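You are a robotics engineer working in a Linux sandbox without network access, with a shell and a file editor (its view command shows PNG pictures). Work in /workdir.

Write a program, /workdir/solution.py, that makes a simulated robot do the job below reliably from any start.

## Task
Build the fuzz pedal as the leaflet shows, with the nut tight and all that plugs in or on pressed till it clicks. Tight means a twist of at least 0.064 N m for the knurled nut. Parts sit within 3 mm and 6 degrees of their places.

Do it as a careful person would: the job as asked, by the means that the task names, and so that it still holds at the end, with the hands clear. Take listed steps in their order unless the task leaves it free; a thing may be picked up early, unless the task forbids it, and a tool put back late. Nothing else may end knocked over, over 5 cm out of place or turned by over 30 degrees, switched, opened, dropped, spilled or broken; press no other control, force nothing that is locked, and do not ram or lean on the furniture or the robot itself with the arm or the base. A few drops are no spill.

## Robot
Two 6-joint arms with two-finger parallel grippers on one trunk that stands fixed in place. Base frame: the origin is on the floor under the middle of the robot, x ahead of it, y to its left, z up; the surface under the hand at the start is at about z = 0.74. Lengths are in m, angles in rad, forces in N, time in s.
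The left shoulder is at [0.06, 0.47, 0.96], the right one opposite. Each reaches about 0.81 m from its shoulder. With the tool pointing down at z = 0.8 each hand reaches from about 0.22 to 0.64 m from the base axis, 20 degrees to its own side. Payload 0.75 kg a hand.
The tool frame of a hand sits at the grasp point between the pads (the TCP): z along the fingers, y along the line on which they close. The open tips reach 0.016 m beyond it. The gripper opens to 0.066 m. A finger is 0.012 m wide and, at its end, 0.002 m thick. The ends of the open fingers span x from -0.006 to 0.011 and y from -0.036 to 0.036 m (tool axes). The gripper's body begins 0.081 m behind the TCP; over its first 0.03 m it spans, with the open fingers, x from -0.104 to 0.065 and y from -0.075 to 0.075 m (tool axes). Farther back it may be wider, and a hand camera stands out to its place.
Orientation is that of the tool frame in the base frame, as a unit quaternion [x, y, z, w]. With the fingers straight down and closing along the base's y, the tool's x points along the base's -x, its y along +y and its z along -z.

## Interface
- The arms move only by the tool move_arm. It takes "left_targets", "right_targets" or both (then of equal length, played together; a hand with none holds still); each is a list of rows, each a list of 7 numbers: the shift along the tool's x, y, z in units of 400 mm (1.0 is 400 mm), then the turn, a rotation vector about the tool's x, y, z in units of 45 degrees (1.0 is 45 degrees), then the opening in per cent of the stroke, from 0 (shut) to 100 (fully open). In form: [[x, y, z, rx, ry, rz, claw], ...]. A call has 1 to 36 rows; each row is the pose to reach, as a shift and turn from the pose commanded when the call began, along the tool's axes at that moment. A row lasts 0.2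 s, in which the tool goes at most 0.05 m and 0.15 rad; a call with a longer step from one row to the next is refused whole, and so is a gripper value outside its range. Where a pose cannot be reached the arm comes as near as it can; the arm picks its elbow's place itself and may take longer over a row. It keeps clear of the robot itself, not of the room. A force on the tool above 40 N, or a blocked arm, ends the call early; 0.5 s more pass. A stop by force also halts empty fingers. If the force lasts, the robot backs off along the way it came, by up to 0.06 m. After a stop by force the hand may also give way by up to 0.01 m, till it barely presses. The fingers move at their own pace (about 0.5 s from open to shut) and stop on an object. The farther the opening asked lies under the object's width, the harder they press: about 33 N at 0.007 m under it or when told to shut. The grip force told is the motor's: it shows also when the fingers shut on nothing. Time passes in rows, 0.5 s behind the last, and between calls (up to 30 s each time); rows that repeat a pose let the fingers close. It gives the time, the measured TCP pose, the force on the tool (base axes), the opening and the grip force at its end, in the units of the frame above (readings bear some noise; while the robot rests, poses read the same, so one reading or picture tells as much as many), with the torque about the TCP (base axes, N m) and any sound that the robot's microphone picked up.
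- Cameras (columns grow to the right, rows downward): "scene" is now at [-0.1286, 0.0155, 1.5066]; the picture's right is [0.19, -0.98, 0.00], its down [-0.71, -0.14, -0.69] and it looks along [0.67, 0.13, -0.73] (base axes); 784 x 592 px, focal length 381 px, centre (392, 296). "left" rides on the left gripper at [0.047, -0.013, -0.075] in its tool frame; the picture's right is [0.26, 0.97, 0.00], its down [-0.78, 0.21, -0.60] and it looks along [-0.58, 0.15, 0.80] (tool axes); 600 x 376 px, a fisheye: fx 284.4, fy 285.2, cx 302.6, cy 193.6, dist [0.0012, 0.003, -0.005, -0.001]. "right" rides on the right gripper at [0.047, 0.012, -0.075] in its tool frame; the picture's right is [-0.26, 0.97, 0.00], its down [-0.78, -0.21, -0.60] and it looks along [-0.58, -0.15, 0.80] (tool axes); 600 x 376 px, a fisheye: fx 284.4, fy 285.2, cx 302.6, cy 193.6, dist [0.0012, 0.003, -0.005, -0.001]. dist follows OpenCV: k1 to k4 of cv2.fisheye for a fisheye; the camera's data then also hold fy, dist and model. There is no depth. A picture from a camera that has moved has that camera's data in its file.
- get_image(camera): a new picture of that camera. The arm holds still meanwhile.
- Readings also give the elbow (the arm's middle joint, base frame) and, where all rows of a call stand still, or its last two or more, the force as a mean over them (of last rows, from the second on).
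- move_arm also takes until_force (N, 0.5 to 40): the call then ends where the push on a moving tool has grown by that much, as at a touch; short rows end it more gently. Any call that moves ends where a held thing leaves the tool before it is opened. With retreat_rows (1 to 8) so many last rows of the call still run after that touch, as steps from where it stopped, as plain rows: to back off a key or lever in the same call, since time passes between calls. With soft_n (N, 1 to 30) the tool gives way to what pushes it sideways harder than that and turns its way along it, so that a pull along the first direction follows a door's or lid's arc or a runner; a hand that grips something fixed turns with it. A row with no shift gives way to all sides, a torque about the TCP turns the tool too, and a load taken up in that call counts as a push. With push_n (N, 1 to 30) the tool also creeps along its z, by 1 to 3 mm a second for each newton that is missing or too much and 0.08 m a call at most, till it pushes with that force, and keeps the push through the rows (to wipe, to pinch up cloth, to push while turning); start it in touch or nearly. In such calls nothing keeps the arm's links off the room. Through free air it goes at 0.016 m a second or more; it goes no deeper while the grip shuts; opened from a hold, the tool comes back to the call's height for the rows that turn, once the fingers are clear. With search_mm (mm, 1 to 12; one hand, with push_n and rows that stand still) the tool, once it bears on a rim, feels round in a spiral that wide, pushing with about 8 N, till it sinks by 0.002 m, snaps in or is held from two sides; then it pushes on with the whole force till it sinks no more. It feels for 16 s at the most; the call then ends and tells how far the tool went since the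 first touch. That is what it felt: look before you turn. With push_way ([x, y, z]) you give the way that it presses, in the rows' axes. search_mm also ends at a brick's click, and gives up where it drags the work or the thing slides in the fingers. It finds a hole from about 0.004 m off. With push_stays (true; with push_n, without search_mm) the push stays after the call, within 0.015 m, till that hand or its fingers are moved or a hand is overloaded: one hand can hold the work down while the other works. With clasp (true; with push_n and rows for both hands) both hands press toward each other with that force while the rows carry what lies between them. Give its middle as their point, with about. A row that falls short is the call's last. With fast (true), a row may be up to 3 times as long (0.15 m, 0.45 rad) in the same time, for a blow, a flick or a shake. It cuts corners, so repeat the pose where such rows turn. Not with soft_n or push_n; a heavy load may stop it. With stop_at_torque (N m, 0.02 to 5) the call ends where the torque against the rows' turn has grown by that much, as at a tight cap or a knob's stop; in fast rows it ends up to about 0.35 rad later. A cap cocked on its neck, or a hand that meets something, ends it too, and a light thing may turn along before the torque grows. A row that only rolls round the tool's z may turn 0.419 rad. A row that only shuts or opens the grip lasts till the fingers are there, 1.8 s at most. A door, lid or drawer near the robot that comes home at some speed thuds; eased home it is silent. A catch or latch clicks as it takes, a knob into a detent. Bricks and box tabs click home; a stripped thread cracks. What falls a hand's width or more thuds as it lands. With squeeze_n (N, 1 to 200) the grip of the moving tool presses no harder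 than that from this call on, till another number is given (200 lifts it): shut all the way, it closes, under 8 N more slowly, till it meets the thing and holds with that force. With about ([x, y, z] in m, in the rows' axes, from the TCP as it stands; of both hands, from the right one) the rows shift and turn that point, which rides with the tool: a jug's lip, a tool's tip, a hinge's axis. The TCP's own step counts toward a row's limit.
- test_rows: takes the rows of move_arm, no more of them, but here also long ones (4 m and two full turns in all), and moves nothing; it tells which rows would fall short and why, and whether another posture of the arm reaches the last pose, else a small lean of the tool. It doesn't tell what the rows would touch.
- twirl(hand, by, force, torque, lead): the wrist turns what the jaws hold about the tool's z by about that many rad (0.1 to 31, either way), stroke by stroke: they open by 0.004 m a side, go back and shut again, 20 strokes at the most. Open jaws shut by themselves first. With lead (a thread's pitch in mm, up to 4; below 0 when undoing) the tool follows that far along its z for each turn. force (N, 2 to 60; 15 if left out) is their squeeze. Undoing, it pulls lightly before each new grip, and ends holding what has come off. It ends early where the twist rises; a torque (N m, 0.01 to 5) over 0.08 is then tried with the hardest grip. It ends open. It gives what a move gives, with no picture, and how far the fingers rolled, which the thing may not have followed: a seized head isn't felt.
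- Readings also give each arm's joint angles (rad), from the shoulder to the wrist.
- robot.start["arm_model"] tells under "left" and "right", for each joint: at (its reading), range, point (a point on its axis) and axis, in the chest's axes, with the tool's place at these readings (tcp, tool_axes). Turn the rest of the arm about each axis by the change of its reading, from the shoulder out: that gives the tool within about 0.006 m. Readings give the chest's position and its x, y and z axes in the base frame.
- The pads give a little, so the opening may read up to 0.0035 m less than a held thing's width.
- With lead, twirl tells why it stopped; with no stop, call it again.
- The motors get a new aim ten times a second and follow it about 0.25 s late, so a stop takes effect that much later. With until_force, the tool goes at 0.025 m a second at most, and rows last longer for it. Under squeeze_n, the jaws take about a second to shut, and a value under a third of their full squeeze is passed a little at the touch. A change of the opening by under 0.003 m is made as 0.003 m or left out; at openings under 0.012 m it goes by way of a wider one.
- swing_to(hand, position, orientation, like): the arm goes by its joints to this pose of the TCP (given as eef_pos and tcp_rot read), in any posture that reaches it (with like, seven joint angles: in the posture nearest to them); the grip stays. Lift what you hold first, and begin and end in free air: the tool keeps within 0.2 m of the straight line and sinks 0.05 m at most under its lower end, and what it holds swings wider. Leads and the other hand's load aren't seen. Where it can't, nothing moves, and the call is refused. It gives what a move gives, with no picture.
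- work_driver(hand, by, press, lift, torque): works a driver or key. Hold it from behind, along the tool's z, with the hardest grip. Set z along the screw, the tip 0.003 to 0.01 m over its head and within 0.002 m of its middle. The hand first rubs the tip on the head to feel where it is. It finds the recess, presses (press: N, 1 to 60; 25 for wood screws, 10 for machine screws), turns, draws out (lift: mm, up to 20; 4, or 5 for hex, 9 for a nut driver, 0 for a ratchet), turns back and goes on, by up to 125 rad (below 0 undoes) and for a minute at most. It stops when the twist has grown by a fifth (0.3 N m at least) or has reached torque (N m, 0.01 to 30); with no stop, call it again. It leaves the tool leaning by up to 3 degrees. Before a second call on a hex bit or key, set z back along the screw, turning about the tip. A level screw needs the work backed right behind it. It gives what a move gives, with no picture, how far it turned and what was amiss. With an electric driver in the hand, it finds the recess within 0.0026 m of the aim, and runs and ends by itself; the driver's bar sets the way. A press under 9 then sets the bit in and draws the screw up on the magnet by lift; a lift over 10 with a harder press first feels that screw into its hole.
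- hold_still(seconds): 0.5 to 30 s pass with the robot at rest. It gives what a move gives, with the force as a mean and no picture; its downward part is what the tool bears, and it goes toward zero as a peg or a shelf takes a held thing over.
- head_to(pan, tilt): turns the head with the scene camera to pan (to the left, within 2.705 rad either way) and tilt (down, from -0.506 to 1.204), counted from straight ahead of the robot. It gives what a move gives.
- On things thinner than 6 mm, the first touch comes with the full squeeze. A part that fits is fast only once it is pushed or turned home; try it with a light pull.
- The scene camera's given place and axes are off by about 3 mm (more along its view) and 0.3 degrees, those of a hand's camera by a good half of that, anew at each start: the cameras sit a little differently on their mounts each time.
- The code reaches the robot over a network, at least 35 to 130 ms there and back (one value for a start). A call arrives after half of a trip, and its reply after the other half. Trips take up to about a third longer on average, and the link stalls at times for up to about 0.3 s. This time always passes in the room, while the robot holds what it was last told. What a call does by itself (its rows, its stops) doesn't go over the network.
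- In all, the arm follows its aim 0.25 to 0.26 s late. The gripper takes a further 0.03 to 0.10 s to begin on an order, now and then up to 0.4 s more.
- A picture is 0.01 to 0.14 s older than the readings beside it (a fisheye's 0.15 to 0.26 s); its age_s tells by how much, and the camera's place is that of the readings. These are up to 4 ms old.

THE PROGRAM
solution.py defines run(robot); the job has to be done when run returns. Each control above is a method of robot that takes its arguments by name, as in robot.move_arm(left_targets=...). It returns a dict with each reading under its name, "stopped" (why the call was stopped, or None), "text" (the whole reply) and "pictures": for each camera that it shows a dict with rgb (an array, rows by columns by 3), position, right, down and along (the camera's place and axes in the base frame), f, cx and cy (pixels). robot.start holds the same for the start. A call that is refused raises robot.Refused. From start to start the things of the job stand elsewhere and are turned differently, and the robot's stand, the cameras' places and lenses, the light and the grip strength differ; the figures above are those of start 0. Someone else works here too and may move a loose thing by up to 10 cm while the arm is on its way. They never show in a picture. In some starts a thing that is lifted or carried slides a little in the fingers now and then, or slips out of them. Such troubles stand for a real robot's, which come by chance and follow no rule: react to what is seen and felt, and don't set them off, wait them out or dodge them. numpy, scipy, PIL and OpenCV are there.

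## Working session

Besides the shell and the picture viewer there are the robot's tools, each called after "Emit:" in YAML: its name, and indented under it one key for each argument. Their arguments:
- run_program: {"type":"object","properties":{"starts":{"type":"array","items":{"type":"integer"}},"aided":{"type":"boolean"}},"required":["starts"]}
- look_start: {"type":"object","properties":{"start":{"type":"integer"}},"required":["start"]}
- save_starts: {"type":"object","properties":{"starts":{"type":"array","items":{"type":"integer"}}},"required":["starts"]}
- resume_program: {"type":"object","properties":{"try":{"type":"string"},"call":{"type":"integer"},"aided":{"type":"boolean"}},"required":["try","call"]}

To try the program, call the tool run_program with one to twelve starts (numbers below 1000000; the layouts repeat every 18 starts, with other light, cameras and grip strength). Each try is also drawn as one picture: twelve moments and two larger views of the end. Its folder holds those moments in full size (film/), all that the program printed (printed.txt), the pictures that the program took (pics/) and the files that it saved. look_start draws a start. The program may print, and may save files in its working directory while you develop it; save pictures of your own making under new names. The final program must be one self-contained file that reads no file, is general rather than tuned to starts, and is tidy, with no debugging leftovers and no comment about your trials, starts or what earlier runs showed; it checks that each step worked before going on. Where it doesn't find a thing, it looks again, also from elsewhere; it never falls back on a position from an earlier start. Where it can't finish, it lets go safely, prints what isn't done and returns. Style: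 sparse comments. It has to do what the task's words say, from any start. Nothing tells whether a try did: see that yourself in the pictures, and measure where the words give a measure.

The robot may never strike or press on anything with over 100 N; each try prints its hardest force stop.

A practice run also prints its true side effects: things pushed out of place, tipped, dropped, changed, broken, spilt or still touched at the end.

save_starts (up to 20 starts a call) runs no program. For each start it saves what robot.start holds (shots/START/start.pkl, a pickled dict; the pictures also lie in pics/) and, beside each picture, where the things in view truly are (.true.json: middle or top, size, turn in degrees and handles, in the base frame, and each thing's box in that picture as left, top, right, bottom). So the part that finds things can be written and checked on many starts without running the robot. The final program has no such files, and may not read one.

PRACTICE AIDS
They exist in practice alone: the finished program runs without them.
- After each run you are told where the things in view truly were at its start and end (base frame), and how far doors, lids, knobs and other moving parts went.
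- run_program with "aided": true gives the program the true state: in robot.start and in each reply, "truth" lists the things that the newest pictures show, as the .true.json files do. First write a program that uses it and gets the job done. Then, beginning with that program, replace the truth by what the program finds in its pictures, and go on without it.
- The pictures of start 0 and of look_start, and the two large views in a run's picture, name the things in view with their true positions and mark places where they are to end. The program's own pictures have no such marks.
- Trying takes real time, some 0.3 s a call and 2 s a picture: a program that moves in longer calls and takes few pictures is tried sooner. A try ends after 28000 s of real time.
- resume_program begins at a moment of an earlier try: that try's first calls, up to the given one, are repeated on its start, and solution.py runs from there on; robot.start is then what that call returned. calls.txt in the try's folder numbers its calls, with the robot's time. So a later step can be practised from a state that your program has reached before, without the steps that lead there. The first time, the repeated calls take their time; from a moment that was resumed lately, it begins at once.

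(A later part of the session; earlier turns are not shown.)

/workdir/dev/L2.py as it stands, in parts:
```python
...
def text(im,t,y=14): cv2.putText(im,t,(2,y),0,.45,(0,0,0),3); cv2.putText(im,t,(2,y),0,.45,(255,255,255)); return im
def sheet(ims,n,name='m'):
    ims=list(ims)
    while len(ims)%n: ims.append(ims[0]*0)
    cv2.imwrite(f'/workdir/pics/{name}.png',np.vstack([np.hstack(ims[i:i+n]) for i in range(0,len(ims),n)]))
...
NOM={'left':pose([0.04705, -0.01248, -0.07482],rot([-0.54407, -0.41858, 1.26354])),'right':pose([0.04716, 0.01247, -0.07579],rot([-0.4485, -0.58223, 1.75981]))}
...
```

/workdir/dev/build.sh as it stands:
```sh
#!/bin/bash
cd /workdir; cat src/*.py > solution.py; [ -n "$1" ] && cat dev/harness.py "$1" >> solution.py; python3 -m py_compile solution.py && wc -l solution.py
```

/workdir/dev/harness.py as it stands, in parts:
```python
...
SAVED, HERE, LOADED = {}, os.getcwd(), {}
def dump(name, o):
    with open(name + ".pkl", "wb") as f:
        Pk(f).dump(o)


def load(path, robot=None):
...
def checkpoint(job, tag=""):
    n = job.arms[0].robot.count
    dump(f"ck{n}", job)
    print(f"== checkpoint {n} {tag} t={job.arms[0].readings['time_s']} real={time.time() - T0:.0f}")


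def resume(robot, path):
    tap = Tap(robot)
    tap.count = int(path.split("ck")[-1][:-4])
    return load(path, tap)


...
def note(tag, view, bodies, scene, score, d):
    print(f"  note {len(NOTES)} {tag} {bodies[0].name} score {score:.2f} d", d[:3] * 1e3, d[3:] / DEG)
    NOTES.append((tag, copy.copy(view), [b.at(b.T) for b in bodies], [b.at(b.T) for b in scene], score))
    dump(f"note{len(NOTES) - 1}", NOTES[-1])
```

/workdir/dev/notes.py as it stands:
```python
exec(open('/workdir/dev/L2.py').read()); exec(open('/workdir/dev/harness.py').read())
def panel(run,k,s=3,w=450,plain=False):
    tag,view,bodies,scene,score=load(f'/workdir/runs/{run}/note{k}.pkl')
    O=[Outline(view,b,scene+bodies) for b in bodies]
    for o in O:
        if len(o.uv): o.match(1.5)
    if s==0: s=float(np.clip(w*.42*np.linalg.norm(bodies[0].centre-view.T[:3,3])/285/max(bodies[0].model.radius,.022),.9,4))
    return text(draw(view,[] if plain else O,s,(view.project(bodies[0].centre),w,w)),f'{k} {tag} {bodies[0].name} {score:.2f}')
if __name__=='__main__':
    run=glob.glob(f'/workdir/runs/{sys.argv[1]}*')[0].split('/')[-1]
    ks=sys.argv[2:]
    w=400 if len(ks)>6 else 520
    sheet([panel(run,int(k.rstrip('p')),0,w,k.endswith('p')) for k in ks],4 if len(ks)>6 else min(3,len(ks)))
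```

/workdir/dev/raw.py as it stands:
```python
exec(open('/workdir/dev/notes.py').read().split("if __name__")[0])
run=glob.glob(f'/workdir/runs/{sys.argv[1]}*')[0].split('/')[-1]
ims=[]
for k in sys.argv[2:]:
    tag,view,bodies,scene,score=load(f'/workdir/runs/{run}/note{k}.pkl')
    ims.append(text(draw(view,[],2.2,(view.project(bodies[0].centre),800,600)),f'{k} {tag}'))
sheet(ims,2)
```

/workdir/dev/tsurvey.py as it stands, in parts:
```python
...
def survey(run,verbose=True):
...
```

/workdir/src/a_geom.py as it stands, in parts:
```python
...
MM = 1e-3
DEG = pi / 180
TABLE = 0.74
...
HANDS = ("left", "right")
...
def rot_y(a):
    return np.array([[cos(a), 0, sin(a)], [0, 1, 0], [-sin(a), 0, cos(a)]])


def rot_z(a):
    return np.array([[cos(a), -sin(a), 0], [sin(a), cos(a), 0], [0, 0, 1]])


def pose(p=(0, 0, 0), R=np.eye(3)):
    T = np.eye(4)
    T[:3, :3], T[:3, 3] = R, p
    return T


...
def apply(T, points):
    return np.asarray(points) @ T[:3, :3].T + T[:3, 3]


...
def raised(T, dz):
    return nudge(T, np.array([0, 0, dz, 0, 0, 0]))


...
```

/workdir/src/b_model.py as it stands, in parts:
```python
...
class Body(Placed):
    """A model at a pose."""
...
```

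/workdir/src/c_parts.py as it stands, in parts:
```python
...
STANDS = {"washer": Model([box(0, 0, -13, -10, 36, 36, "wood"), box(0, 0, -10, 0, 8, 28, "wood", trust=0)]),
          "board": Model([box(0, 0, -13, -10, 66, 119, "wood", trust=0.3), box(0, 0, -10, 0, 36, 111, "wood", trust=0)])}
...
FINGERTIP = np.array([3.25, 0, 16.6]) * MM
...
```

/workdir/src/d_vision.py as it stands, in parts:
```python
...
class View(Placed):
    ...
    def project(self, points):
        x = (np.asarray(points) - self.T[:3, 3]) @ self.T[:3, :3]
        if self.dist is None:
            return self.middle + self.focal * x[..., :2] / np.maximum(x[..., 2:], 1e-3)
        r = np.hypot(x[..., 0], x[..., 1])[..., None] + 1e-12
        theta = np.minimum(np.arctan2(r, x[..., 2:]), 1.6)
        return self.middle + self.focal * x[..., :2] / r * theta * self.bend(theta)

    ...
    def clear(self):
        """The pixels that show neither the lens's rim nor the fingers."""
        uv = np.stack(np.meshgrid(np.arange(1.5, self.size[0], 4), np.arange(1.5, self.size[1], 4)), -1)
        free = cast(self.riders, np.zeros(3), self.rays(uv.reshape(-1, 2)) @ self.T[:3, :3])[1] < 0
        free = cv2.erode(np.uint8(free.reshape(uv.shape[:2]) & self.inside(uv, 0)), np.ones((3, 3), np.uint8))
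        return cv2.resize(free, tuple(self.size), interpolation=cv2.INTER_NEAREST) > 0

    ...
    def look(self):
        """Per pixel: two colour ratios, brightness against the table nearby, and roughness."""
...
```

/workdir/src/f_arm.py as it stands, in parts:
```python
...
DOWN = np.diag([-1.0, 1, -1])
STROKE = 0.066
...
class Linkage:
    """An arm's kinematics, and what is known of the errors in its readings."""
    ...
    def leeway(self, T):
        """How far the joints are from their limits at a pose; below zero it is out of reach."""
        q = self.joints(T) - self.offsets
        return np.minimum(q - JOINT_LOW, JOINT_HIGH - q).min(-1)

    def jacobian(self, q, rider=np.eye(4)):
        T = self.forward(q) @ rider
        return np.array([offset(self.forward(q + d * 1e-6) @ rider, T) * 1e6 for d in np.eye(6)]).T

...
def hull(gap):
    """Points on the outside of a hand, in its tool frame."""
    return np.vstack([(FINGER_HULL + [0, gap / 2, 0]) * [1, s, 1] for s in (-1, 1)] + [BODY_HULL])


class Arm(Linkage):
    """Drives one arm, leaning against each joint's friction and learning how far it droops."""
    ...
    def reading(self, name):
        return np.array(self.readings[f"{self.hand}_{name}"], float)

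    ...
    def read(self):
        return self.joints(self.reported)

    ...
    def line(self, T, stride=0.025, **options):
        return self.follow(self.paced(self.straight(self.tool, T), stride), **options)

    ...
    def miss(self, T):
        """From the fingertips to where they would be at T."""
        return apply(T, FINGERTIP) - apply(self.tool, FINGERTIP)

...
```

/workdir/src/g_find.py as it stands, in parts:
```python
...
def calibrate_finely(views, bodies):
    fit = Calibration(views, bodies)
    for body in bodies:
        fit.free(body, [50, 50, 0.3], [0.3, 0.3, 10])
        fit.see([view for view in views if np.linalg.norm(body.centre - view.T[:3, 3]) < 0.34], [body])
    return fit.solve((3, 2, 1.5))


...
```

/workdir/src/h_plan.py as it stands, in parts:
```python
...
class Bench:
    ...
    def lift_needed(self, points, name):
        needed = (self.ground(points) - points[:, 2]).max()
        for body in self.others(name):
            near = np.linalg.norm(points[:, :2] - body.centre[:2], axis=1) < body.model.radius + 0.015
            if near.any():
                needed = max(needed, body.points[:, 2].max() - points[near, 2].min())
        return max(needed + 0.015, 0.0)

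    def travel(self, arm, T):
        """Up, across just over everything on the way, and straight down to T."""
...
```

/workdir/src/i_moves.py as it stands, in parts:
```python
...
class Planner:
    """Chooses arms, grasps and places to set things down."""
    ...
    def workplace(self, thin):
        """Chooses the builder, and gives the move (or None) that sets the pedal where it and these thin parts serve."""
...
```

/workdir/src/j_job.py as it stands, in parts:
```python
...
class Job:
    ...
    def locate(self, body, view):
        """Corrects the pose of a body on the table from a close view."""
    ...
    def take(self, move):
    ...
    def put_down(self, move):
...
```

View /workdir/pics/m.png

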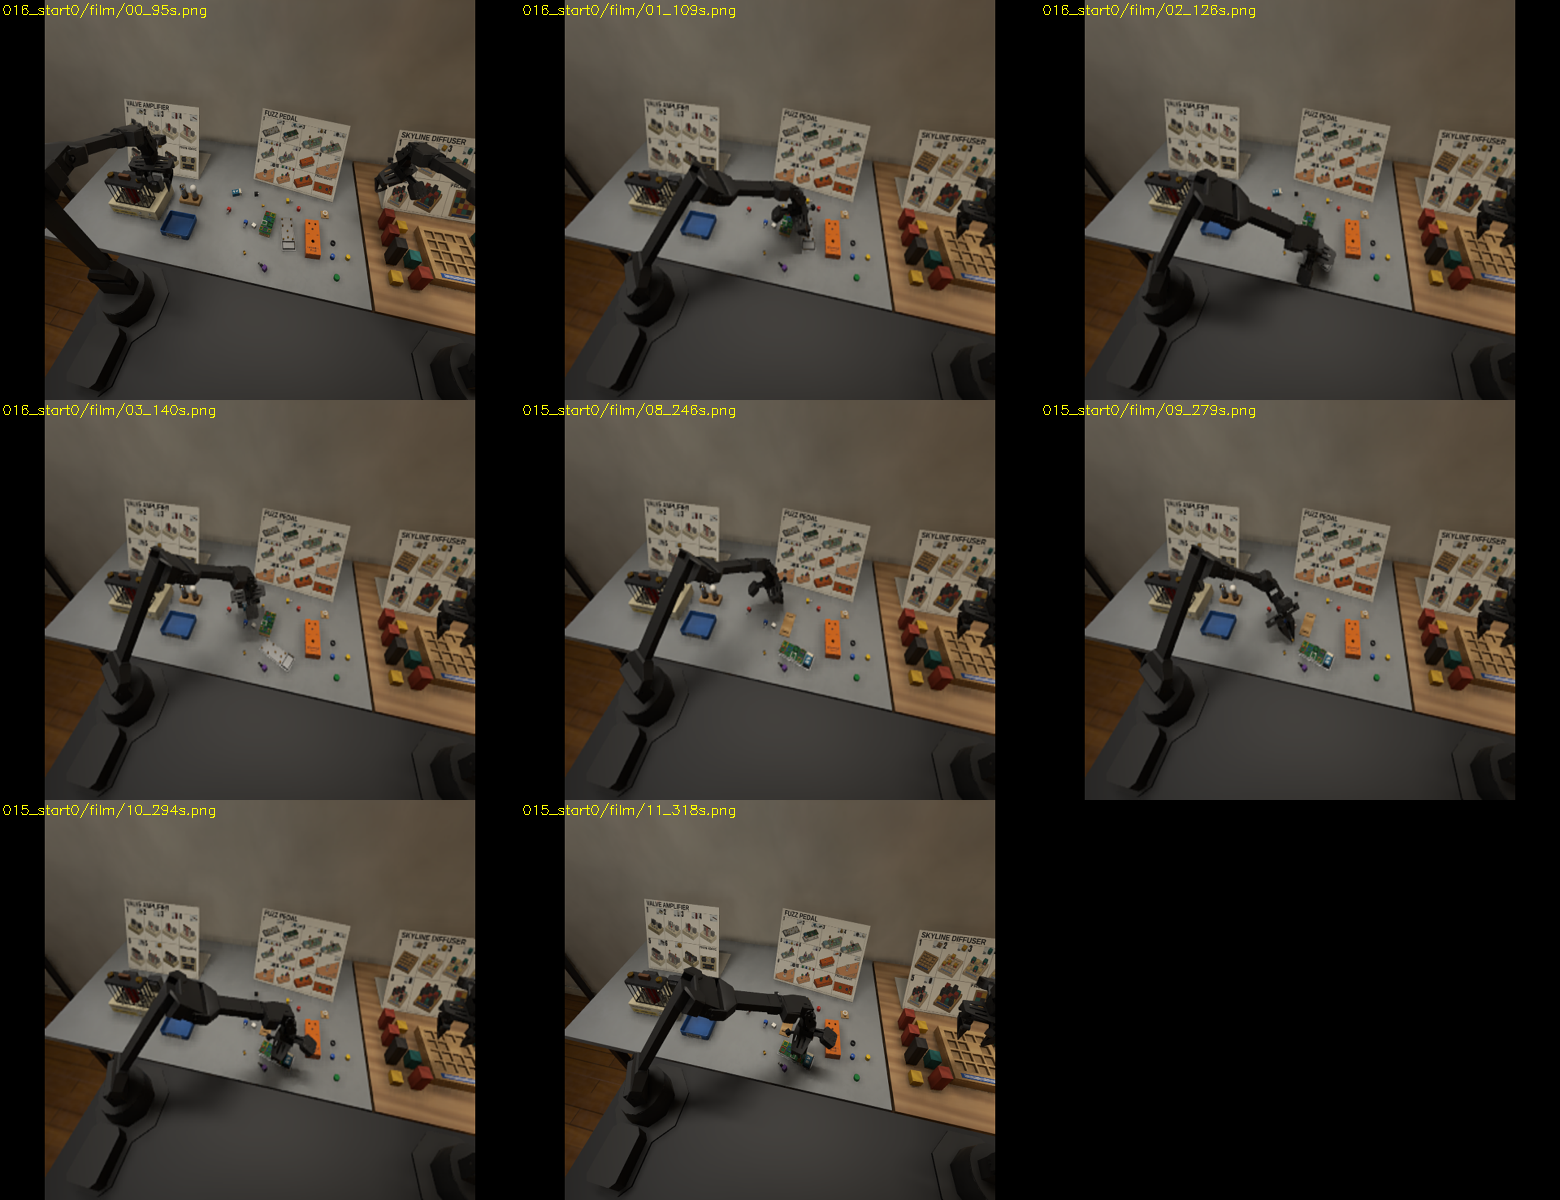

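```bash
cd /workdir; export OMP_NUM_THREADS=1; cat dev/ident.py | head -30; cat > dev/heights.py <<'E'
exec(open('/workdir/dev/tsurvey.py').read().split("if __name__")[0])
import pickle
exec(open('/workdir/dev/harness.py').read())
for run in sys.argv[1:]:
    A,V,F,f,TR=survey(run)
    os.makedirs('/workdir/cache/'+run,exist_ok=True); HERE='/workdir/cache/'+run; SAVED.clear()
    dump(HERE+'/s',(V,F,TR))
    print('base z',F['base'][1].T[2,3])
E
python3 dev/heights.py 009_start101 009_start102 009_start103 2>&1 | cut -c1-400
```

```text
exec(open('/workdir/solution.py').read())
np.set_printoptions(precision=1,suppress=True,linewidth=200)
class R: start=pickle.load(open('/workdir/shots/0/start.pkl','rb'))
ALL=[]
for st in(3,6,8):
    rec=pickle.load(open(f'/workdir/runs/008_start{st}/ident.pkl','rb'))
    for h in HANDS:
        a=Arm(R,h); r=[x for x in rec if x[0]==h]
        print(st,h)
        for i in range(0,len(r),4):
            q,sg=r[i][1:3]; e=np.array([x[4] for x in r[i:i+4]])*1000
            J=np.array([offset(a.forward(q+d*1e-6),a.forward(q))/1e-6 for d in np.eye(6)]).T
            tau=np.array([J.T@np.r_[x[5],x[6]] for x in r[i:i+4]])
            ALL.append((st,h,q,sg,e,tau))
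            if st==3: print('  q',q,'sag',(e[1]+e[3])/2,'band slow',-sg*(e[1]-e[3])/2,'fast',-sg*(e[0]-e[2])/2,'tau',-sg*(tau[1]-tau[3])/2*10)
        S=[x for x in ALL if x[0]==st and x[1]==h]
        print('   mean sag',np.mean([(x[4][1]+x[4][3])/2 for x in S],0),'band',np.mean([-x[3]*(x[4][1]-x[4][3])/2 for x in S],0),'+-',np.std([-x[3]*(x[4][1]-x[4][3])/2 for x in S],0),'tau x100',np.mean([-x[3]*(x[5][1]-x[5][3])/2*100 for x in S],0))
rough [array([  2.79,  10.67,  -9.03, -20.22,  36.62,  30.76]), array([ 24.29,  11.6 , -18.29, -55.09,  48.52, -32.24])]
fine  [array([  7.35,   5.76, -14.67, -28.04,  52.75,  40.28]), array([ 20.57,   5.69, -10.77, -49.07,  44.16, -31.84])] times [ 0.75  1.87 42.11  1.77]
view residual rms [0.49 0.3  0.45 2.97 1.86 1.99]
common [-5.16  1.05 -0.4 ]
base 0.57 2.3; battery 0.54 0.9; board 0.57 0.6; switch 0.49 1.4; cover 0.69 0.7; washer 0.37 1.0; nut 0.67 1.5; cap 0.68 1.7; transistor 1 0.65 0.6; transistor 2 0.58 0.8; white jack 0.50 1.7; black jack 0.71 2.3; blue pot 0.63 0.9; blue knob 0.74 1.1; yellow pot 0.63 1.5; yellow knob 0.76 0.1; red pot 0.66 1.4; red knob 0.84 0.7
base z 0.7417289214992173
rough [array([ -9.37,  -1.05,  -4.49,  17.4 ,  29.98, -24.51]), array([-14.35,   4.01,  -1.55,  46.39,  13.69, -45.37])]
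fine  [array([ -8.79,  -2.48,  -1.53,  12.71,  24.88, -28.68]), array([-18.11,  -2.55,   0.47,  49.27,  19.64, -45.26])] times [ 0.79  1.91 41.51  1.52]
view residual rms [0.4  0.36 0.75 1.88 2.44 1.26]
common [-1.9   0.91 -0.49]
base 0.56 3.5; battery 0.54 0.7; board 0.64 0.2; switch 0.58 0.3; cover 0.71 0.8; washer 0.49 0.8; nut: MISSING; cap 0.43 (no truth); transistor 1 0.72 1.1; transistor 2 0.68 0.4; white jack 0.56 0.8; black jack 0.81 0.9; blue pot: MISSING; blue knob 0.68 BAD [-156.88  292.87    0.78] 91 0; yellow pot 0.65 0.6; yellow knob 0.74 1.2; red pot 0.66 2.1; red knob 0.80 0.8
base z 0.7429298633686117
rough [array([  5.49,  18.65, -23.9 ,  19.56,  11.69, -54.12]), array([  2.97,  20.27, -21.61, -41.84,  55.54,  43.12])]
fine  [array([  8.55,  10.79, -23.9 ,  14.3 ,  11.54, -56.19]), array([  2.28,   1.47,   0.23, -46.27,  42.94,  49.26])] times [ 0.63  1.73 49.36  1.81]
view residual rms [0.39 0.33 0.26 1.52 2.   1.45]
common [-3.41 -6.82 -0.8 ]
base 0.57 3.7; battery 0.48 1.5; board 0.59 0.3; switch 0.55 3.0; cover 0.62 2.1; washer 0.49 BAD [-4.13 -1.09  0.74] 0 0; nut 0.62 3.6; cap 0.46 (no truth); transistor 1 0.65 2.8; transistor 2 0.46 2.2; white jack 0.44 0.4; black jack 0.55 1.6; blue pot 0.65 3.0; blue knob 0.63 2.3; yellow pot 0.71 2.3; yellow knob 0.73 BAD [-3.79 -2.2  -0.29] 2 0; red pot 0.71 1.3; red knob 0.81 BAD [-5.06 -0.42
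base z 0.7426310519611706
```

```bash
cd /workdir; export OMP_NUM_THREADS=1; cat > dev/h2.py <<'E'
exec(open('/workdir/dev/L2.py').read()); exec(open('/workdir/dev/harness.py').read())
rows=[]
for run in ('009_start101','009_start102','009_start103'):
    V,F,TR=load(f'/workdir/cache/{run}/s.pkl')
    calibrate_finely(V,[b for n,(s,b) in F.items() if s>.45 and n!='base' and 'blue' not in n])
    base=F['base'][1]; T=base.T.copy(); T[2,3]=TABLE
    vs=[v for v in V if np.linalg.norm(v.T[:3,3]-base.centre)<.25]
    xs,ys=np.meshgrid(np.arange(-36,36,.3),np.arange(80,-80,-.3))
    ims=[]
    for z in (3,8,10,12,15,20):
        pts=apply(T,np.stack([xs,ys,xs*0+z],-1)*MM); acc=0; w=0
        for v in vs:
            uv=np.float32(v.project(pts)); ok=cv2.remap(np.uint8(v.clear),uv,None,cv2.INTER_NEAREST)>0
            k=ok/np.linalg.norm(v.T[:3,3]-base.centre)**2
            acc=acc+cv2.remap(np.float32(v.raw)*v.balance,uv,None,cv2.INTER_CUBIC)*k[...,None]; w=w+k
        ims.append(text(np.clip(acc/(w[...,None]+1e-6)*1.2,0,255).astype('u1')[:,:,::-1].copy(),f'z={z} n={len(vs)}'))
    rows+=ims
sheet(rows[:12],6)
E
python3 dev/h2.py
```

```text
(no output)
```

View /workdir/pics/m.png

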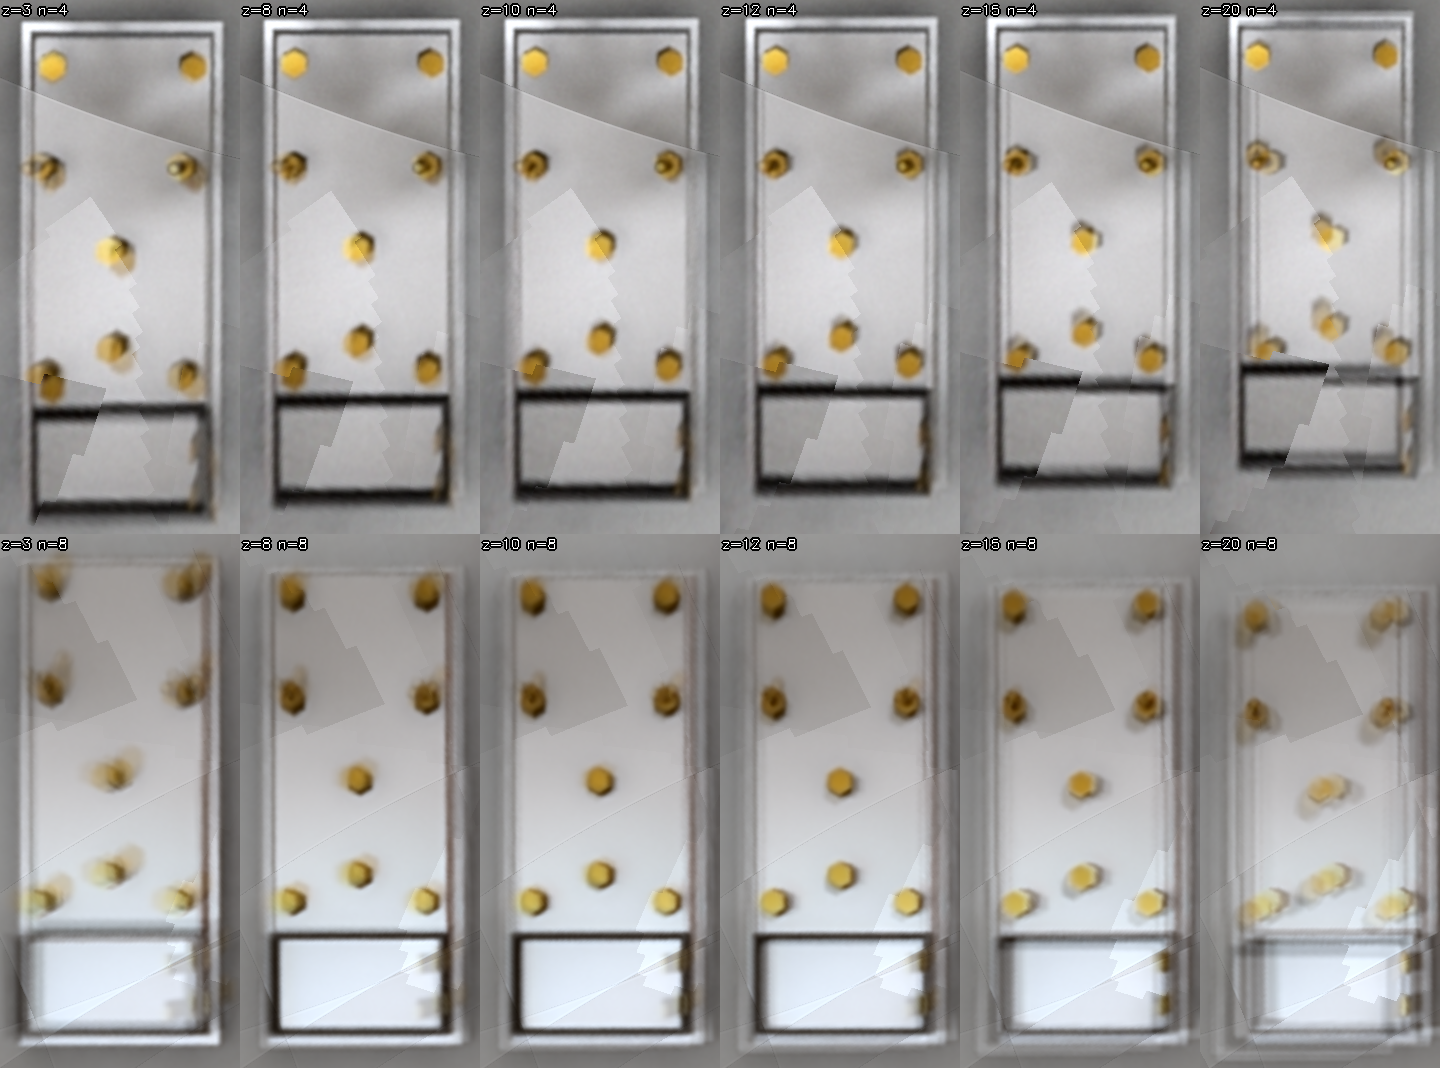

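```bash
cd /workdir; export OMP_NUM_THREADS=1; cat > dev/k.py <<'E'
exec(open('/workdir/dev/L2.py').read())
np.set_printoptions(precision=3)
for st in(3,6,8):
    rec=pickle.load(open(f'/workdir/runs/008_start{st}/ident.pkl','rb'))
    for h in HANDS:
        a=Linkage(h,NOM[h]); r=[x for x in rec if x[0]==h]; E=[];TAU=[]
        for i in range(0,len(r),4):
            q,sg=r[i][1:3]; e=np.array([x[4] for x in r[i:i+4]])
            J=a.jacobian(q); tau=np.array([J.T@np.r_[x[5],x[6]] for x in r[i:i+4]])
            E+=list(e-e.mean(0)); TAU+=list(tau-tau.mean(0))
        E,TAU=np.array(E),np.array(TAU)
        print(st,h,(E*TAU).sum(0)/(E*E).sum(0),[round(np.corrcoef(E[:,i],TAU[:,i])[0,1],2) for i in range(6)],TAU.std(0))
E
python3 dev/k.py; cat dev/x3.py | head -30
```

```text
3 left [-16.848 -10.081 150.875   5.025 -53.386   4.999] [np.float64(-0.46), np.float64(-0.72), np.float64(0.92), np.float64(0.16), np.float64(-0.21), np.float64(0.64)] [0.164 0.178 1.427 0.105 0.988 0.037]
3 right [ 13.415 -11.285 147.669   9.801  32.904   4.091] [np.float64(0.36), np.float64(-0.52), np.float64(0.91), np.float64(0.38), np.float64(0.12), np.float64(0.51)] [0.187 0.276 1.284 0.103 0.958 0.043]
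6 left [-19.069 -14.239 168.798  -4.749  -4.074   5.621] [np.float64(-0.4), np.float64(-0.76), np.float64(0.96), np.float64(-0.17), np.float64(-0.01), np.float64(0.71)] [0.173 0.232 1.441 0.101 0.979 0.045]
6 right [ 16.073 -16.983 135.642   9.292   1.751   5.976] [np.float64(0.42), np.float64(-0.61), np.float64(0.89), np.float64(0.33), np.float64(0.01), np.float64(0.65)] [0.215 0.351 1.402 0.112 1.019 0.043]
8 left [ -7.476 -14.223 134.396 -13.742 -85.223   5.459] [np.float64(-0.27), np.float64(-0.78), np.float64(0.91), np.float64(-0.42), np.float64(-0.32), np.float64(0.79)] [0.163 0.233 1.444 0.125 0.967 0.046]
8 right [ 21.07  -12.549 115.036   1.997  34.523   4.864] [np.float64(0.51), np.float64(-0.61), np.float64(0.75), np.float64(0.07), np.float64(0.17), np.float64(0.67)] [0.224 0.239 1.306 0.103 0.95  0.046]
def run(robot):
    job=resume(robot,'/workdir/runs/010_start0/ck59.pkl'); B=job.bench
    for b in B.bodies.values(): b.traced=None
    arm=job.arms[0]; job.use(arm); arm.opening=.02
    for tilt in(60,-65):
        best=(-1,None)
        for x in np.arange(.28,.6,.02):
            for y in np.arange(-.05,.3,.02):
                for yaw in range(0,360,30):
                    R=rot_z(yaw*DEG)@DOWN@rot_y(tilt*DEG); T=pose(np.array([x,y,TABLE+.012])-R@FINGERTIP,R)
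                    if min(arm.leeway(T),arm.leeway(raised(T,.09)))<.1: continue
                    P=apply(T,hull(.02)); P=P[P[:,2]<TABLE+.03]; P=P[(np.abs(apply(inv(T),P)[:,1])<.04)]
                    g=B.free_space(P,None).min()
                    if g>best[0]: best=g,T
        T=best[1]; print('tilt',tilt,'gap',best[0],T[:3,3],'x axis z',T[2,0])
        B.travel(arm,raised(T,.08))
        for h in np.arange(.07,-.001,-.007):
            try: arm.line(raised(T,h),learn=h>.06)
            except Trouble as e: print(e); break
            P=apply(arm.tool,BODY_HULL); print('tip',round((apply(arm.tool,FINGERTIP)[2]-TABLE)*1e3,1),'box',round((P[:,2].min()-TABLE)*1e3,1),'miss',arm.miss(raised(T,h))*1e3,offset(arm.tool,raised(T,h))[3:]*1e3,arm.reading('ft_force'),arm.reading('moment'))
            if arm.miss(raised(T,h))[2]<-.006: break
        robot.get_image(camera='scene')
        arm.line(raised(T,.09),learn=False)
```

```bash
cd /workdir; export OMP_NUM_THREADS=1; cat >> dev/harness.py <<'E'


LOG, plain_send = [], Arm.send


def logged_send(self, aims, **options):
    text = plain_send(self, aims, **options)
    LOG.append((self.hand, self.aim_known and not options, self.aim, self.read, self.reading("ft_force"), self.reading("moment"), self.lean.copy()))
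    pickle.dump(LOG, open("log.pkl", "wb"))
    return text


Arm.send = logged_send


def start0(robot):
    job = resume(robot, '/workdir/runs/010_start0/ck59.pkl'); B = job.bench; job.missing = {}
    for b in B.bodies.values(): b.traced = None
    for name, model in STANDS.items(): B.bodies[f"{name} stand"] = Body(f"{name} stand", model, B.bodies[name].T)
    job.planner = Planner(B, job.arms)
    return job
E
cat > dev/x7.py <<'E'
def side_views(job,name,n=(0,90,180,270),tilt=30,at=(0,0,10)):
    B=job.bench; arm=job.planner.builder; P=B.bodies['base']; V=[]
    for a in n:
        R=P.T[:3,:3]@rot_z(a*DEG)@rot_y(-tilt*DEG)@DOWN
        T=pose(apply(P.T,np.array(at)*MM)-R@[.0,0,.06],R)
        T=raised(T,B.lift_needed(apply(T,hull(STROKE)),None))
        if arm.leeway(T)>0:
            arm.opening=STROKE; B.travel(arm,T); v=arm.look(); V.append(v)
            note(name,v,[P],[],0,np.zeros(6))
    return V
def touch(job,local,yaw=0):
    B=job.bench; arm=job.planner.builder; P=B.bodies['base']
    R=P.T[:3,:3]@rot_z(yaw)@DOWN; p=apply(P.T,np.array(local)*MM); p[2]=TABLE+local[2]*MM; T=pose(p-R@FINGERTIP,R)
    arm.opening=0; B.travel(arm,raised(T,.02)); arm.line(raised(T,.006),stride=.004)
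    out=[]
    for d in (0,-3,-6,-9):
        arm.line(raised(T,d*MM),stride=.002,learn=False)
        out.append((round((apply(arm.tool,FINGERTIP)[2]-TABLE)*1e3,1),round(arm.reading('ft_force')[2],1)))
    print('touch',local,np.array(out).ravel(),arm.miss(T)*1e3,arm.reading('ft_force'))
    arm.line(raised(arm.tool,.03),learn=False)
def run(robot):
    job=start0(robot); P=job.planner; B=job.bench
    m=P.workplace(list(STANDS)); m.goal=raised(m.goal,.003)
    job.take(m); job.put_down(m)
    B.bodies['base'].T=raised(B.bodies['base'].T,.003)
    side_views(job,'a',(0,45,90,135,180,225,270,315),10,(0,-40,10))
    side_views(job,'b',(0,90,180,270),10,(0,40,10))
    V=side_views(job,'c',(0,225,270),30,(0,0,10))
    job.locate(B.bodies['base'],V[0])
    for p in [(45,0,0),(0,45,5),(0,6,12),(0,-22,12),(0,-55,5),(-10,-8,5),(-45,-30,0)]: touch(job,p)
    touch(job,(0,-40.4,10),pi/2)
    checkpoint(job)
E
dev/build.sh dev/x7.py
```

```text
1733 solution.py
```

Emit:
resume_program:
  try: "010_start0"
  call: 59

```text
start 0: the program ran to its end; ended at 297 s after 100 calls; force stops 0; side effects: none; picture: runs/017_start0/film.png
truly, at the start (base frame, m): pedal base middle [0.441, 0.007, 0.75], turned -79.0 degrees; pedal cover middle [0.431, -0.1, 0.755], turned -86.0 degrees; switch washer middle [0.564, -0.158, 0.754], turned -86.0 degrees; circuit board middle [0.467, 0.1, 0.756], turned -98.0 degrees; pedal battery middle [0.597, 0.282, 0.748], turned -66.0 degrees; transistor middle [0.553, 0.138, 0.745], turned -74.0 degrees; transistor middle [0.325, 0.175, 0.745], turned 33.0 degrees; white jack socket middle [0.444, 0.162, 0.747], turned -116.0 degrees; black jack socket middle [0.609, 0.182, 0.747], turned -76.0 degrees; red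 potentiometer middle [0.49, 0.297, 0.748], turned 168.0 degrees; yellow potentiometer middle [0.601, 0.013, 0.748], turned -77.0 degrees; blue potentiometer middle [0.442, 0.202, 0.748], turned 172.0 degrees; foot switch middle [0.288, 0.092, 0.748], turned 58.0 degrees; knurled nut middle [0.436, -0.19, 0.744], turned -104.0 degrees; red knob middle [0.567, -0.034, 0.748], turned 116.0 degrees; yellow knob middle [0.386, -0.247, 0.748], turned 43.0 degrees
truly, at the end (base frame, m): pedal base middle [0.343, 0.044, 0.75], turned -15.0 degrees; pedal cover middle [0.431, -0.1, 0.755], turned -86.0 degrees; switch washer middle [0.564, -0.158, 0.754], turned -86.0 degrees; circuit board middle [0.467, 0.1, 0.756], turned -98.0 degrees; pedal battery middle [0.597, 0.282, 0.748], turned -66.0 degrees; transistor middle [0.325, 0.175, 0.745], turned 33.0 degrees; white jack socket middle [0.444, 0.162, 0.747], turned -116.0 degrees; black jack socket middle [0.609, 0.182, 0.747], turned -76.0 degrees; yellow potentiometer middle [0.601, 0.013, 0.748], turned -77.0 degrees; blue potentiometer middle [0.442, 0.202, 0.748], turned 172.0 degrees; foot switch middle [0.288, 0.092, 0.748], turned 58.0 degrees; knurled nut middle [0.436, -0.19, 0.744], turned -104.0 degrees; red knob middle [0.567, -0.034, 0.748], turned 116.0 degrees; yellow knob middle [0.386, -0.247, 0.748], turned 43.0 degrees; blue knob middle [0.378, -0.185, 0.748], turned 32.0 degrees; switch topper middle [0.305, -0.199, 0.746], turned 129.0 degrees
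workplace left [0.34 0.05] 75.0 gap 0.020221213980868014 [0.55 0.64] 1
  note 0 locate base score 0.55 d [-1.44  0.1   0.45] [0.36 0.74 0.02]
take base miss [-0.02 -2.12 -1.42]
gap 0.035 0.0354 33.4 miss [-0.92 -1.36 -1.35]
  note 1 inspect base score 0.46 d [ 0.92 -0.01 -0.  ] [-0.29 -0.15 -0.09]
  note 2 inspect base score 0.45 d [ 0.01 -0.11 -0.07] [-0.11 -0.09  0.05]
put [-2.09  1.14 -1.91] [-1.8  5.   3.4]
  note 3 a base score 0.00 d [0. 0. 0.] [0. 0. 0.]
  note 4 a base score 0.00 d [0. 0. 0.] [0. 0. 0.]
  note 5 a base score 0.00 d [0. 0. 0.] [0. 0. 0.]
  note 6 a base score 0.00 d [0. 0. 0.] [0. 0. 0.]
  note 7 a base score 0.00 d [0. 0. 0.] [0. 0. 0.]
  note 8 a base score 0.00 d [0. 0. 0.] [0. 0. 0.]
  note 9 a base score 0.00 d [0. 0. 0.] [0. 0. 0.]
  note 10 b base score 0.00 d [0. 0. 0.] [0. 0. 0.]
  note 11 b base score 0.00 d [0. 0. 0.] [0. 0. 0.]
  note 12 b base score 0.00 d [0. 0. 0.] [0. 0. 0.]
  note 13 b base score 0.00 d [0. 0. 0.] [0. 0. 0.]
  note 14 c base score 0.00 d [0. 0. 0.] [0. 0. 0.]
  note 15 c base score 0.00 d [0. 0. 0.] [0. 0. 0.]
  note 16 c base score 0.00 d [0. 0. 0.] [0. 0. 0.]
  note 17 locate base score 0.51 d [ 2.1  -0.25  1.93] [-0.46 -0.43 -0.19]
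touch (45, 0, 0) [ 0.8  5.8  0.8  5.6  0.7 11.9  0.7 14. ] [-0.44  1.23 -0.68] [-4.2  6.2 14. ]
touch (0, 45, 5) [ 8.5  6.8  8.4 12.5  8.3 16.8  8.3 21.6] [-1.05  2.06 -3.34] [-4.7  5.5 21.6]
touch (0, 6, 12) [14.8  9.8 14.8 11.9 14.8 14.4 14.8 17.5] [-2.11  0.88 -2.8 ] [-5.2 10.3 17.5]
touch (0, -22, 12) [15.1  7.9 15.1 10.9 15.1 12.5 15.1 14.6] [-2.87  2.92 -3.1 ] [-3.9  9.2 14.6]
touch (0, -55, 5) [ 9.5  8.7  9.5 11.1  9.5 16.1  9.5 18.5] [-3.26  2.45 -4.48] [-1.7  4.4 18.5]
touch (-10, -8, 5) [ 9.   9.3  8.9 12.   8.8 17.4  8.8 21.9] [-0.99  0.71 -3.81] [-3.5  7.9 21.9]
touch (-45, -30, 0) [ 1.   8.1  1.  12.6  1.  16.3  1.  20.1] [ 0.78 -2.11 -1.02] [-6.1 13.5 20.1]
touch (0, -40.4, 10) [14.4  5.9 14.3  8.4 14.3 12.9 14.2 15. ] [-1.98  3.73 -4.2 ] [-3.4  6.8 15. ]
== checkpoint 159  t=297.1 real=71
```

```bash
cd /workdir; export OMP_NUM_THREADS=1; sed -i 's/draw(view,\[\],2.2/draw(view,[],float(os.environ.get("S",2.2))/' dev/raw.py; python3 dev/raw.py 017 14 15 16 3
cat > dev/k.py <<'E'
exec(open('/workdir/dev/L2.py').read())
np.set_printoptions(precision=2)
for run in sys.argv[1:]:
  L=pickle.load(open(f'/workdir/runs/{run}/log.pkl','rb'))
  for h in HANDS:
    a=Linkage(h,NOM[h]); R=[x for x in L if x[0]==h and x[1]]
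    if len(R)<10: continue
    E=np.array([x[2]-x[3] for x in R]); TAU=np.array([-a.jacobian(x[3]).T@np.r_[x[4],x[5]] for x in R])
    for i in range(6):
        c=np.polyfit(E[:,i],TAU[:,i],1); print(h,i,c,np.corrcoef(E[:,i],TAU[:,i])[0,1].round(2),E[:,i].std()*1e3,(TAU[:,i]-np.polyval(c,E[:,i])).std())
    for e,t,x in list(zip(E,TAU,R))[-30:]: print(e*1e3,t,x[4],x[6])
E
python3 dev/k.py 017_start0
```

```text
left 0 [33.66  0.08] 0.49 5.04167326925103 0.3024828549467809
left 1 [153.76   3.6 ] 0.8 15.949067478837591 1.834528922995461
left 2 [131.02   1.3 ] 0.77 7.963578769234992 0.8577207278144787
left 3 [3.22 0.04] 0.09 3.3933828256228806 0.11673070215954603
left 4 [75.47 -0.15] 0.73 8.975171665956825 0.6350966044876748
left 5 [3.63 0.01] 0.43 4.584920455773441 0.03522569351248019
[  6.7    8.03  -6.73   3.24 -16.83   1.03] [ 0.77  5.8   0.43  0.29 -2.05  0.1 ] [-3.9  9.2 14.6] [ 1.  1. -1.  1. -1. -1.]
[  7.6  -40.71 -17.56  -2.77   1.75   0.53] [ 0.12 -1.03 -0.22  0.06  0.29 -0.02] [ 0.8 -0.9 -2.4] [ 1. -1. -1.  1.  1. -1.]
[  2.78  -7.26 -23.6   -1.46   1.74   1.52] [ 0.03 -0.36 -1.59  0.06 -1.28  0.03] [-2.9  5.3  1.5] [ 1.  1.  1. -1. -1.  1.]
[ -5.26 -10.38 -14.11   1.48  -3.73  -1.98] [ 0.1  -0.35 -1.08  0.01 -0.84 -0.05] [-1.9  3.5  0.8] [-1.  1. -1.  1. -1. -1.]
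[ 7.18 -7.72  9.22 -0.98 -9.25  0.16] [ 0.38  5.05  2.9   0.06  0.25 -0.03] [ 1.6 -1.5  8.7] [ 0.94  1.    1.   -0.66 -1.    1.  ]
[  7.96  -0.97   6.68   2.62 -11.87  -5.56] [0.35 6.41 3.63 0.08 0.29 0.02] [ 1.8 -1.8 11.1] [ 1.  1.  1.  1. -1. -1.]
[  7.64   6.13   3.46   2.98 -12.91  -3.96] [ 0.59  8.18  3.4   0.09 -0.73  0.02] [-0.2  2.6 16.1] [ 1.  1.  1.  1. -1. -1.]
[  8.05  12.09   2.51   1.61 -16.35   1.02] [ 0.31  8.96  3.23  0.03 -1.29  0.08] [-1.7  4.4 18.5] [ 1.  1.  1.  1. -1. -1.]
[  6.13 -38.72 -14.53  -1.12  -1.56  -2.44] [ 0.56 -1.15 -0.9   0.2  -0.27 -0.04] [ 0.1  1.7 -1.7] [ 1. -1. -1.  1.  1. -1.]
[-3.65 -7.19 -2.72 -2.69 -0.5  -2.15] [ 0.04  0.99  0.53 -0.07 -0.03 -0.05] [ 0.1 -0.2  2. ] [-1.    1.    1.   -1.   -1.   -0.92]
[ 7.59 -5.38 -4.83  0.68  1.99  1.81] [-0.07  1.14  0.84  0.06  0.17  0.05] [ 0.6 -1.   1.9] [ 1.    1.    1.    0.13 -1.   -0.15]
[  8.13  -1.   -11.37   1.46 -12.35   5.47] [ 0.19  3.29 -0.15  0.08 -1.52  0.07] [-3.   5.6  9.3] [ 1.    1.   -0.75  0.56 -1.    0.67]
[  8.     4.7    1.87   1.46 -15.24   4.77] [ 0.19  5.5   2.03  0.08 -0.67  0.07] [-0.8  2.2 12. ] [ 1.    1.    1.    0.49 -1.    1.  ]
[  8.15  11.42  -0.13   1.87 -19.94   0.55] [ 0.3   7.32  1.75  0.01 -1.64 -0.04] [-3.1  5.8 17.4] [ 1.    1.    1.    0.63 -1.   -0.42]
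[  8.21  17.03   0.51   2.25 -26.14   4.03] [ 0.66  9.19  2.13  0.15 -2.1   0.01] [-3.5  7.9 21.9] [ 1.    1.    1.    0.76 -1.    0.34]
[  8.23 -34.76 -19.67  -1.34   4.79   3.6 ] [-0.17 -1.25 -0.71 -0.02 -0.03 -0.02] [-0.5  0.1 -2.4] [ 1.   -1.   -1.    0.85  1.    0.16]
[ 0.99 -6.55 -4.24  0.45  4.25  0.08] [ 0.11  0.45  0.27  0.02  0.   -0.  ] [ 0.3 -0.1  0.9] [ 1.  1.  1. -1. -1.  1.]
[ -8.19  -6.35  -3.59   6.66  -2.83 -10.72] [-0.12  0.37 -0.18 -0.04 -0.29 -0.  ] [-0.8  1.   1.3] [-1.  1.  1.  1. -1. -1.]
[ -5.22  -3.91  -4.36   1.24 -12.87  -3.16] [-0.12  2.63 -0.55 -0.11 -1.43 -0.03] [-3.4  5.7  8.1] [-0.86  1.    1.    1.   -1.   -1.  ]
[  5.19   1.26  -8.76  -6.66 -20.91   7.43] [-0.13  4.47 -0.01 -0.07 -1.86  0.02] [-3.7  6.5 12.6] [ 1.    1.    0.18 -1.   -1.    1.  ]
[  4.55   8.14  -4.43  -4.79 -24.86   5.78] [ 0.2   6.23  0.72 -0.04 -1.95  0.02] [-3.4  7.3 16.3] [ 1.    1.    0.98 -1.   -1.    1.  ]
[  4.63  13.98 -11.35  -4.79 -31.06   5.87] [ 0.43  6.71 -0.9   0.07 -3.37  0.06] [-6.1 13.5 20.1] [ 1.    1.    0.01 -1.   -1.    1.  ]
[  1.62 -35.87 -12.44   3.77  -6.09  -6.23] [ 0.3  -1.   -0.65  0.11 -0.06  0.04] [ 0.3  0.9 -1.9] [ 1. -1. -1. -1.  1.  1.]
[-4.64 -5.46 -8.9   0.6   3.05  4.83] [-0.63  0.96  0.34 -0.22 -0.13  0.05] [-1.2 -0.1  2. ] [-1.  1.  1. -1. -1.  1.]
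[  5.75 -11.3   -9.15   1.66 -10.81   2.66] [-0.24 -0.84 -1.92 -0.02 -1.29  0.03] [-3.5  5.1  0.7] [ 1.    1.   -0.61 -0.44 -1.    1.  ]
[ 5.76 -6.44  1.12  0.04 -8.51  1.75] [ 0.63  3.02  1.36  0.14 -0.16 -0.03] [0.7 1.  5.9] [ 1.    1.    1.   -0.83 -1.    0.81]
[ 4.81  0.85 -2.49  2.22 -8.34 -2.42] [ 0.03  3.69  0.76 -0.03 -0.88 -0.06] [-2.4  3.9  8.4] [ 1.    1.    1.   -1.   -1.    0.69]
[  1.2    6.09  -1.7    5.53 -14.17  -3.8 ] [ 0.04  5.31  0.58 -0.   -1.72  0.  ] [-4.4  7.5 12.9] [ 0.17  1.    1.    0.86 -1.   -1.  ]
[  2.33  10.91  -0.49   0.11 -17.78   6.83] [ 0.21  6.49  1.35  0.17 -1.66  0.1 ] [-3.4  6.8 15. ] [ 0.14  1.    1.    0.45 -1.    1.  ]
[  1.55 -30.8  -26.09   2.37   4.21  -1.45] [-0.11 -0.84 -0.36  0.03  0.08  0.03] [ 0.  -0.3 -1.7] [ 0.14 -1.   -1.    0.39  1.    1.  ]
```

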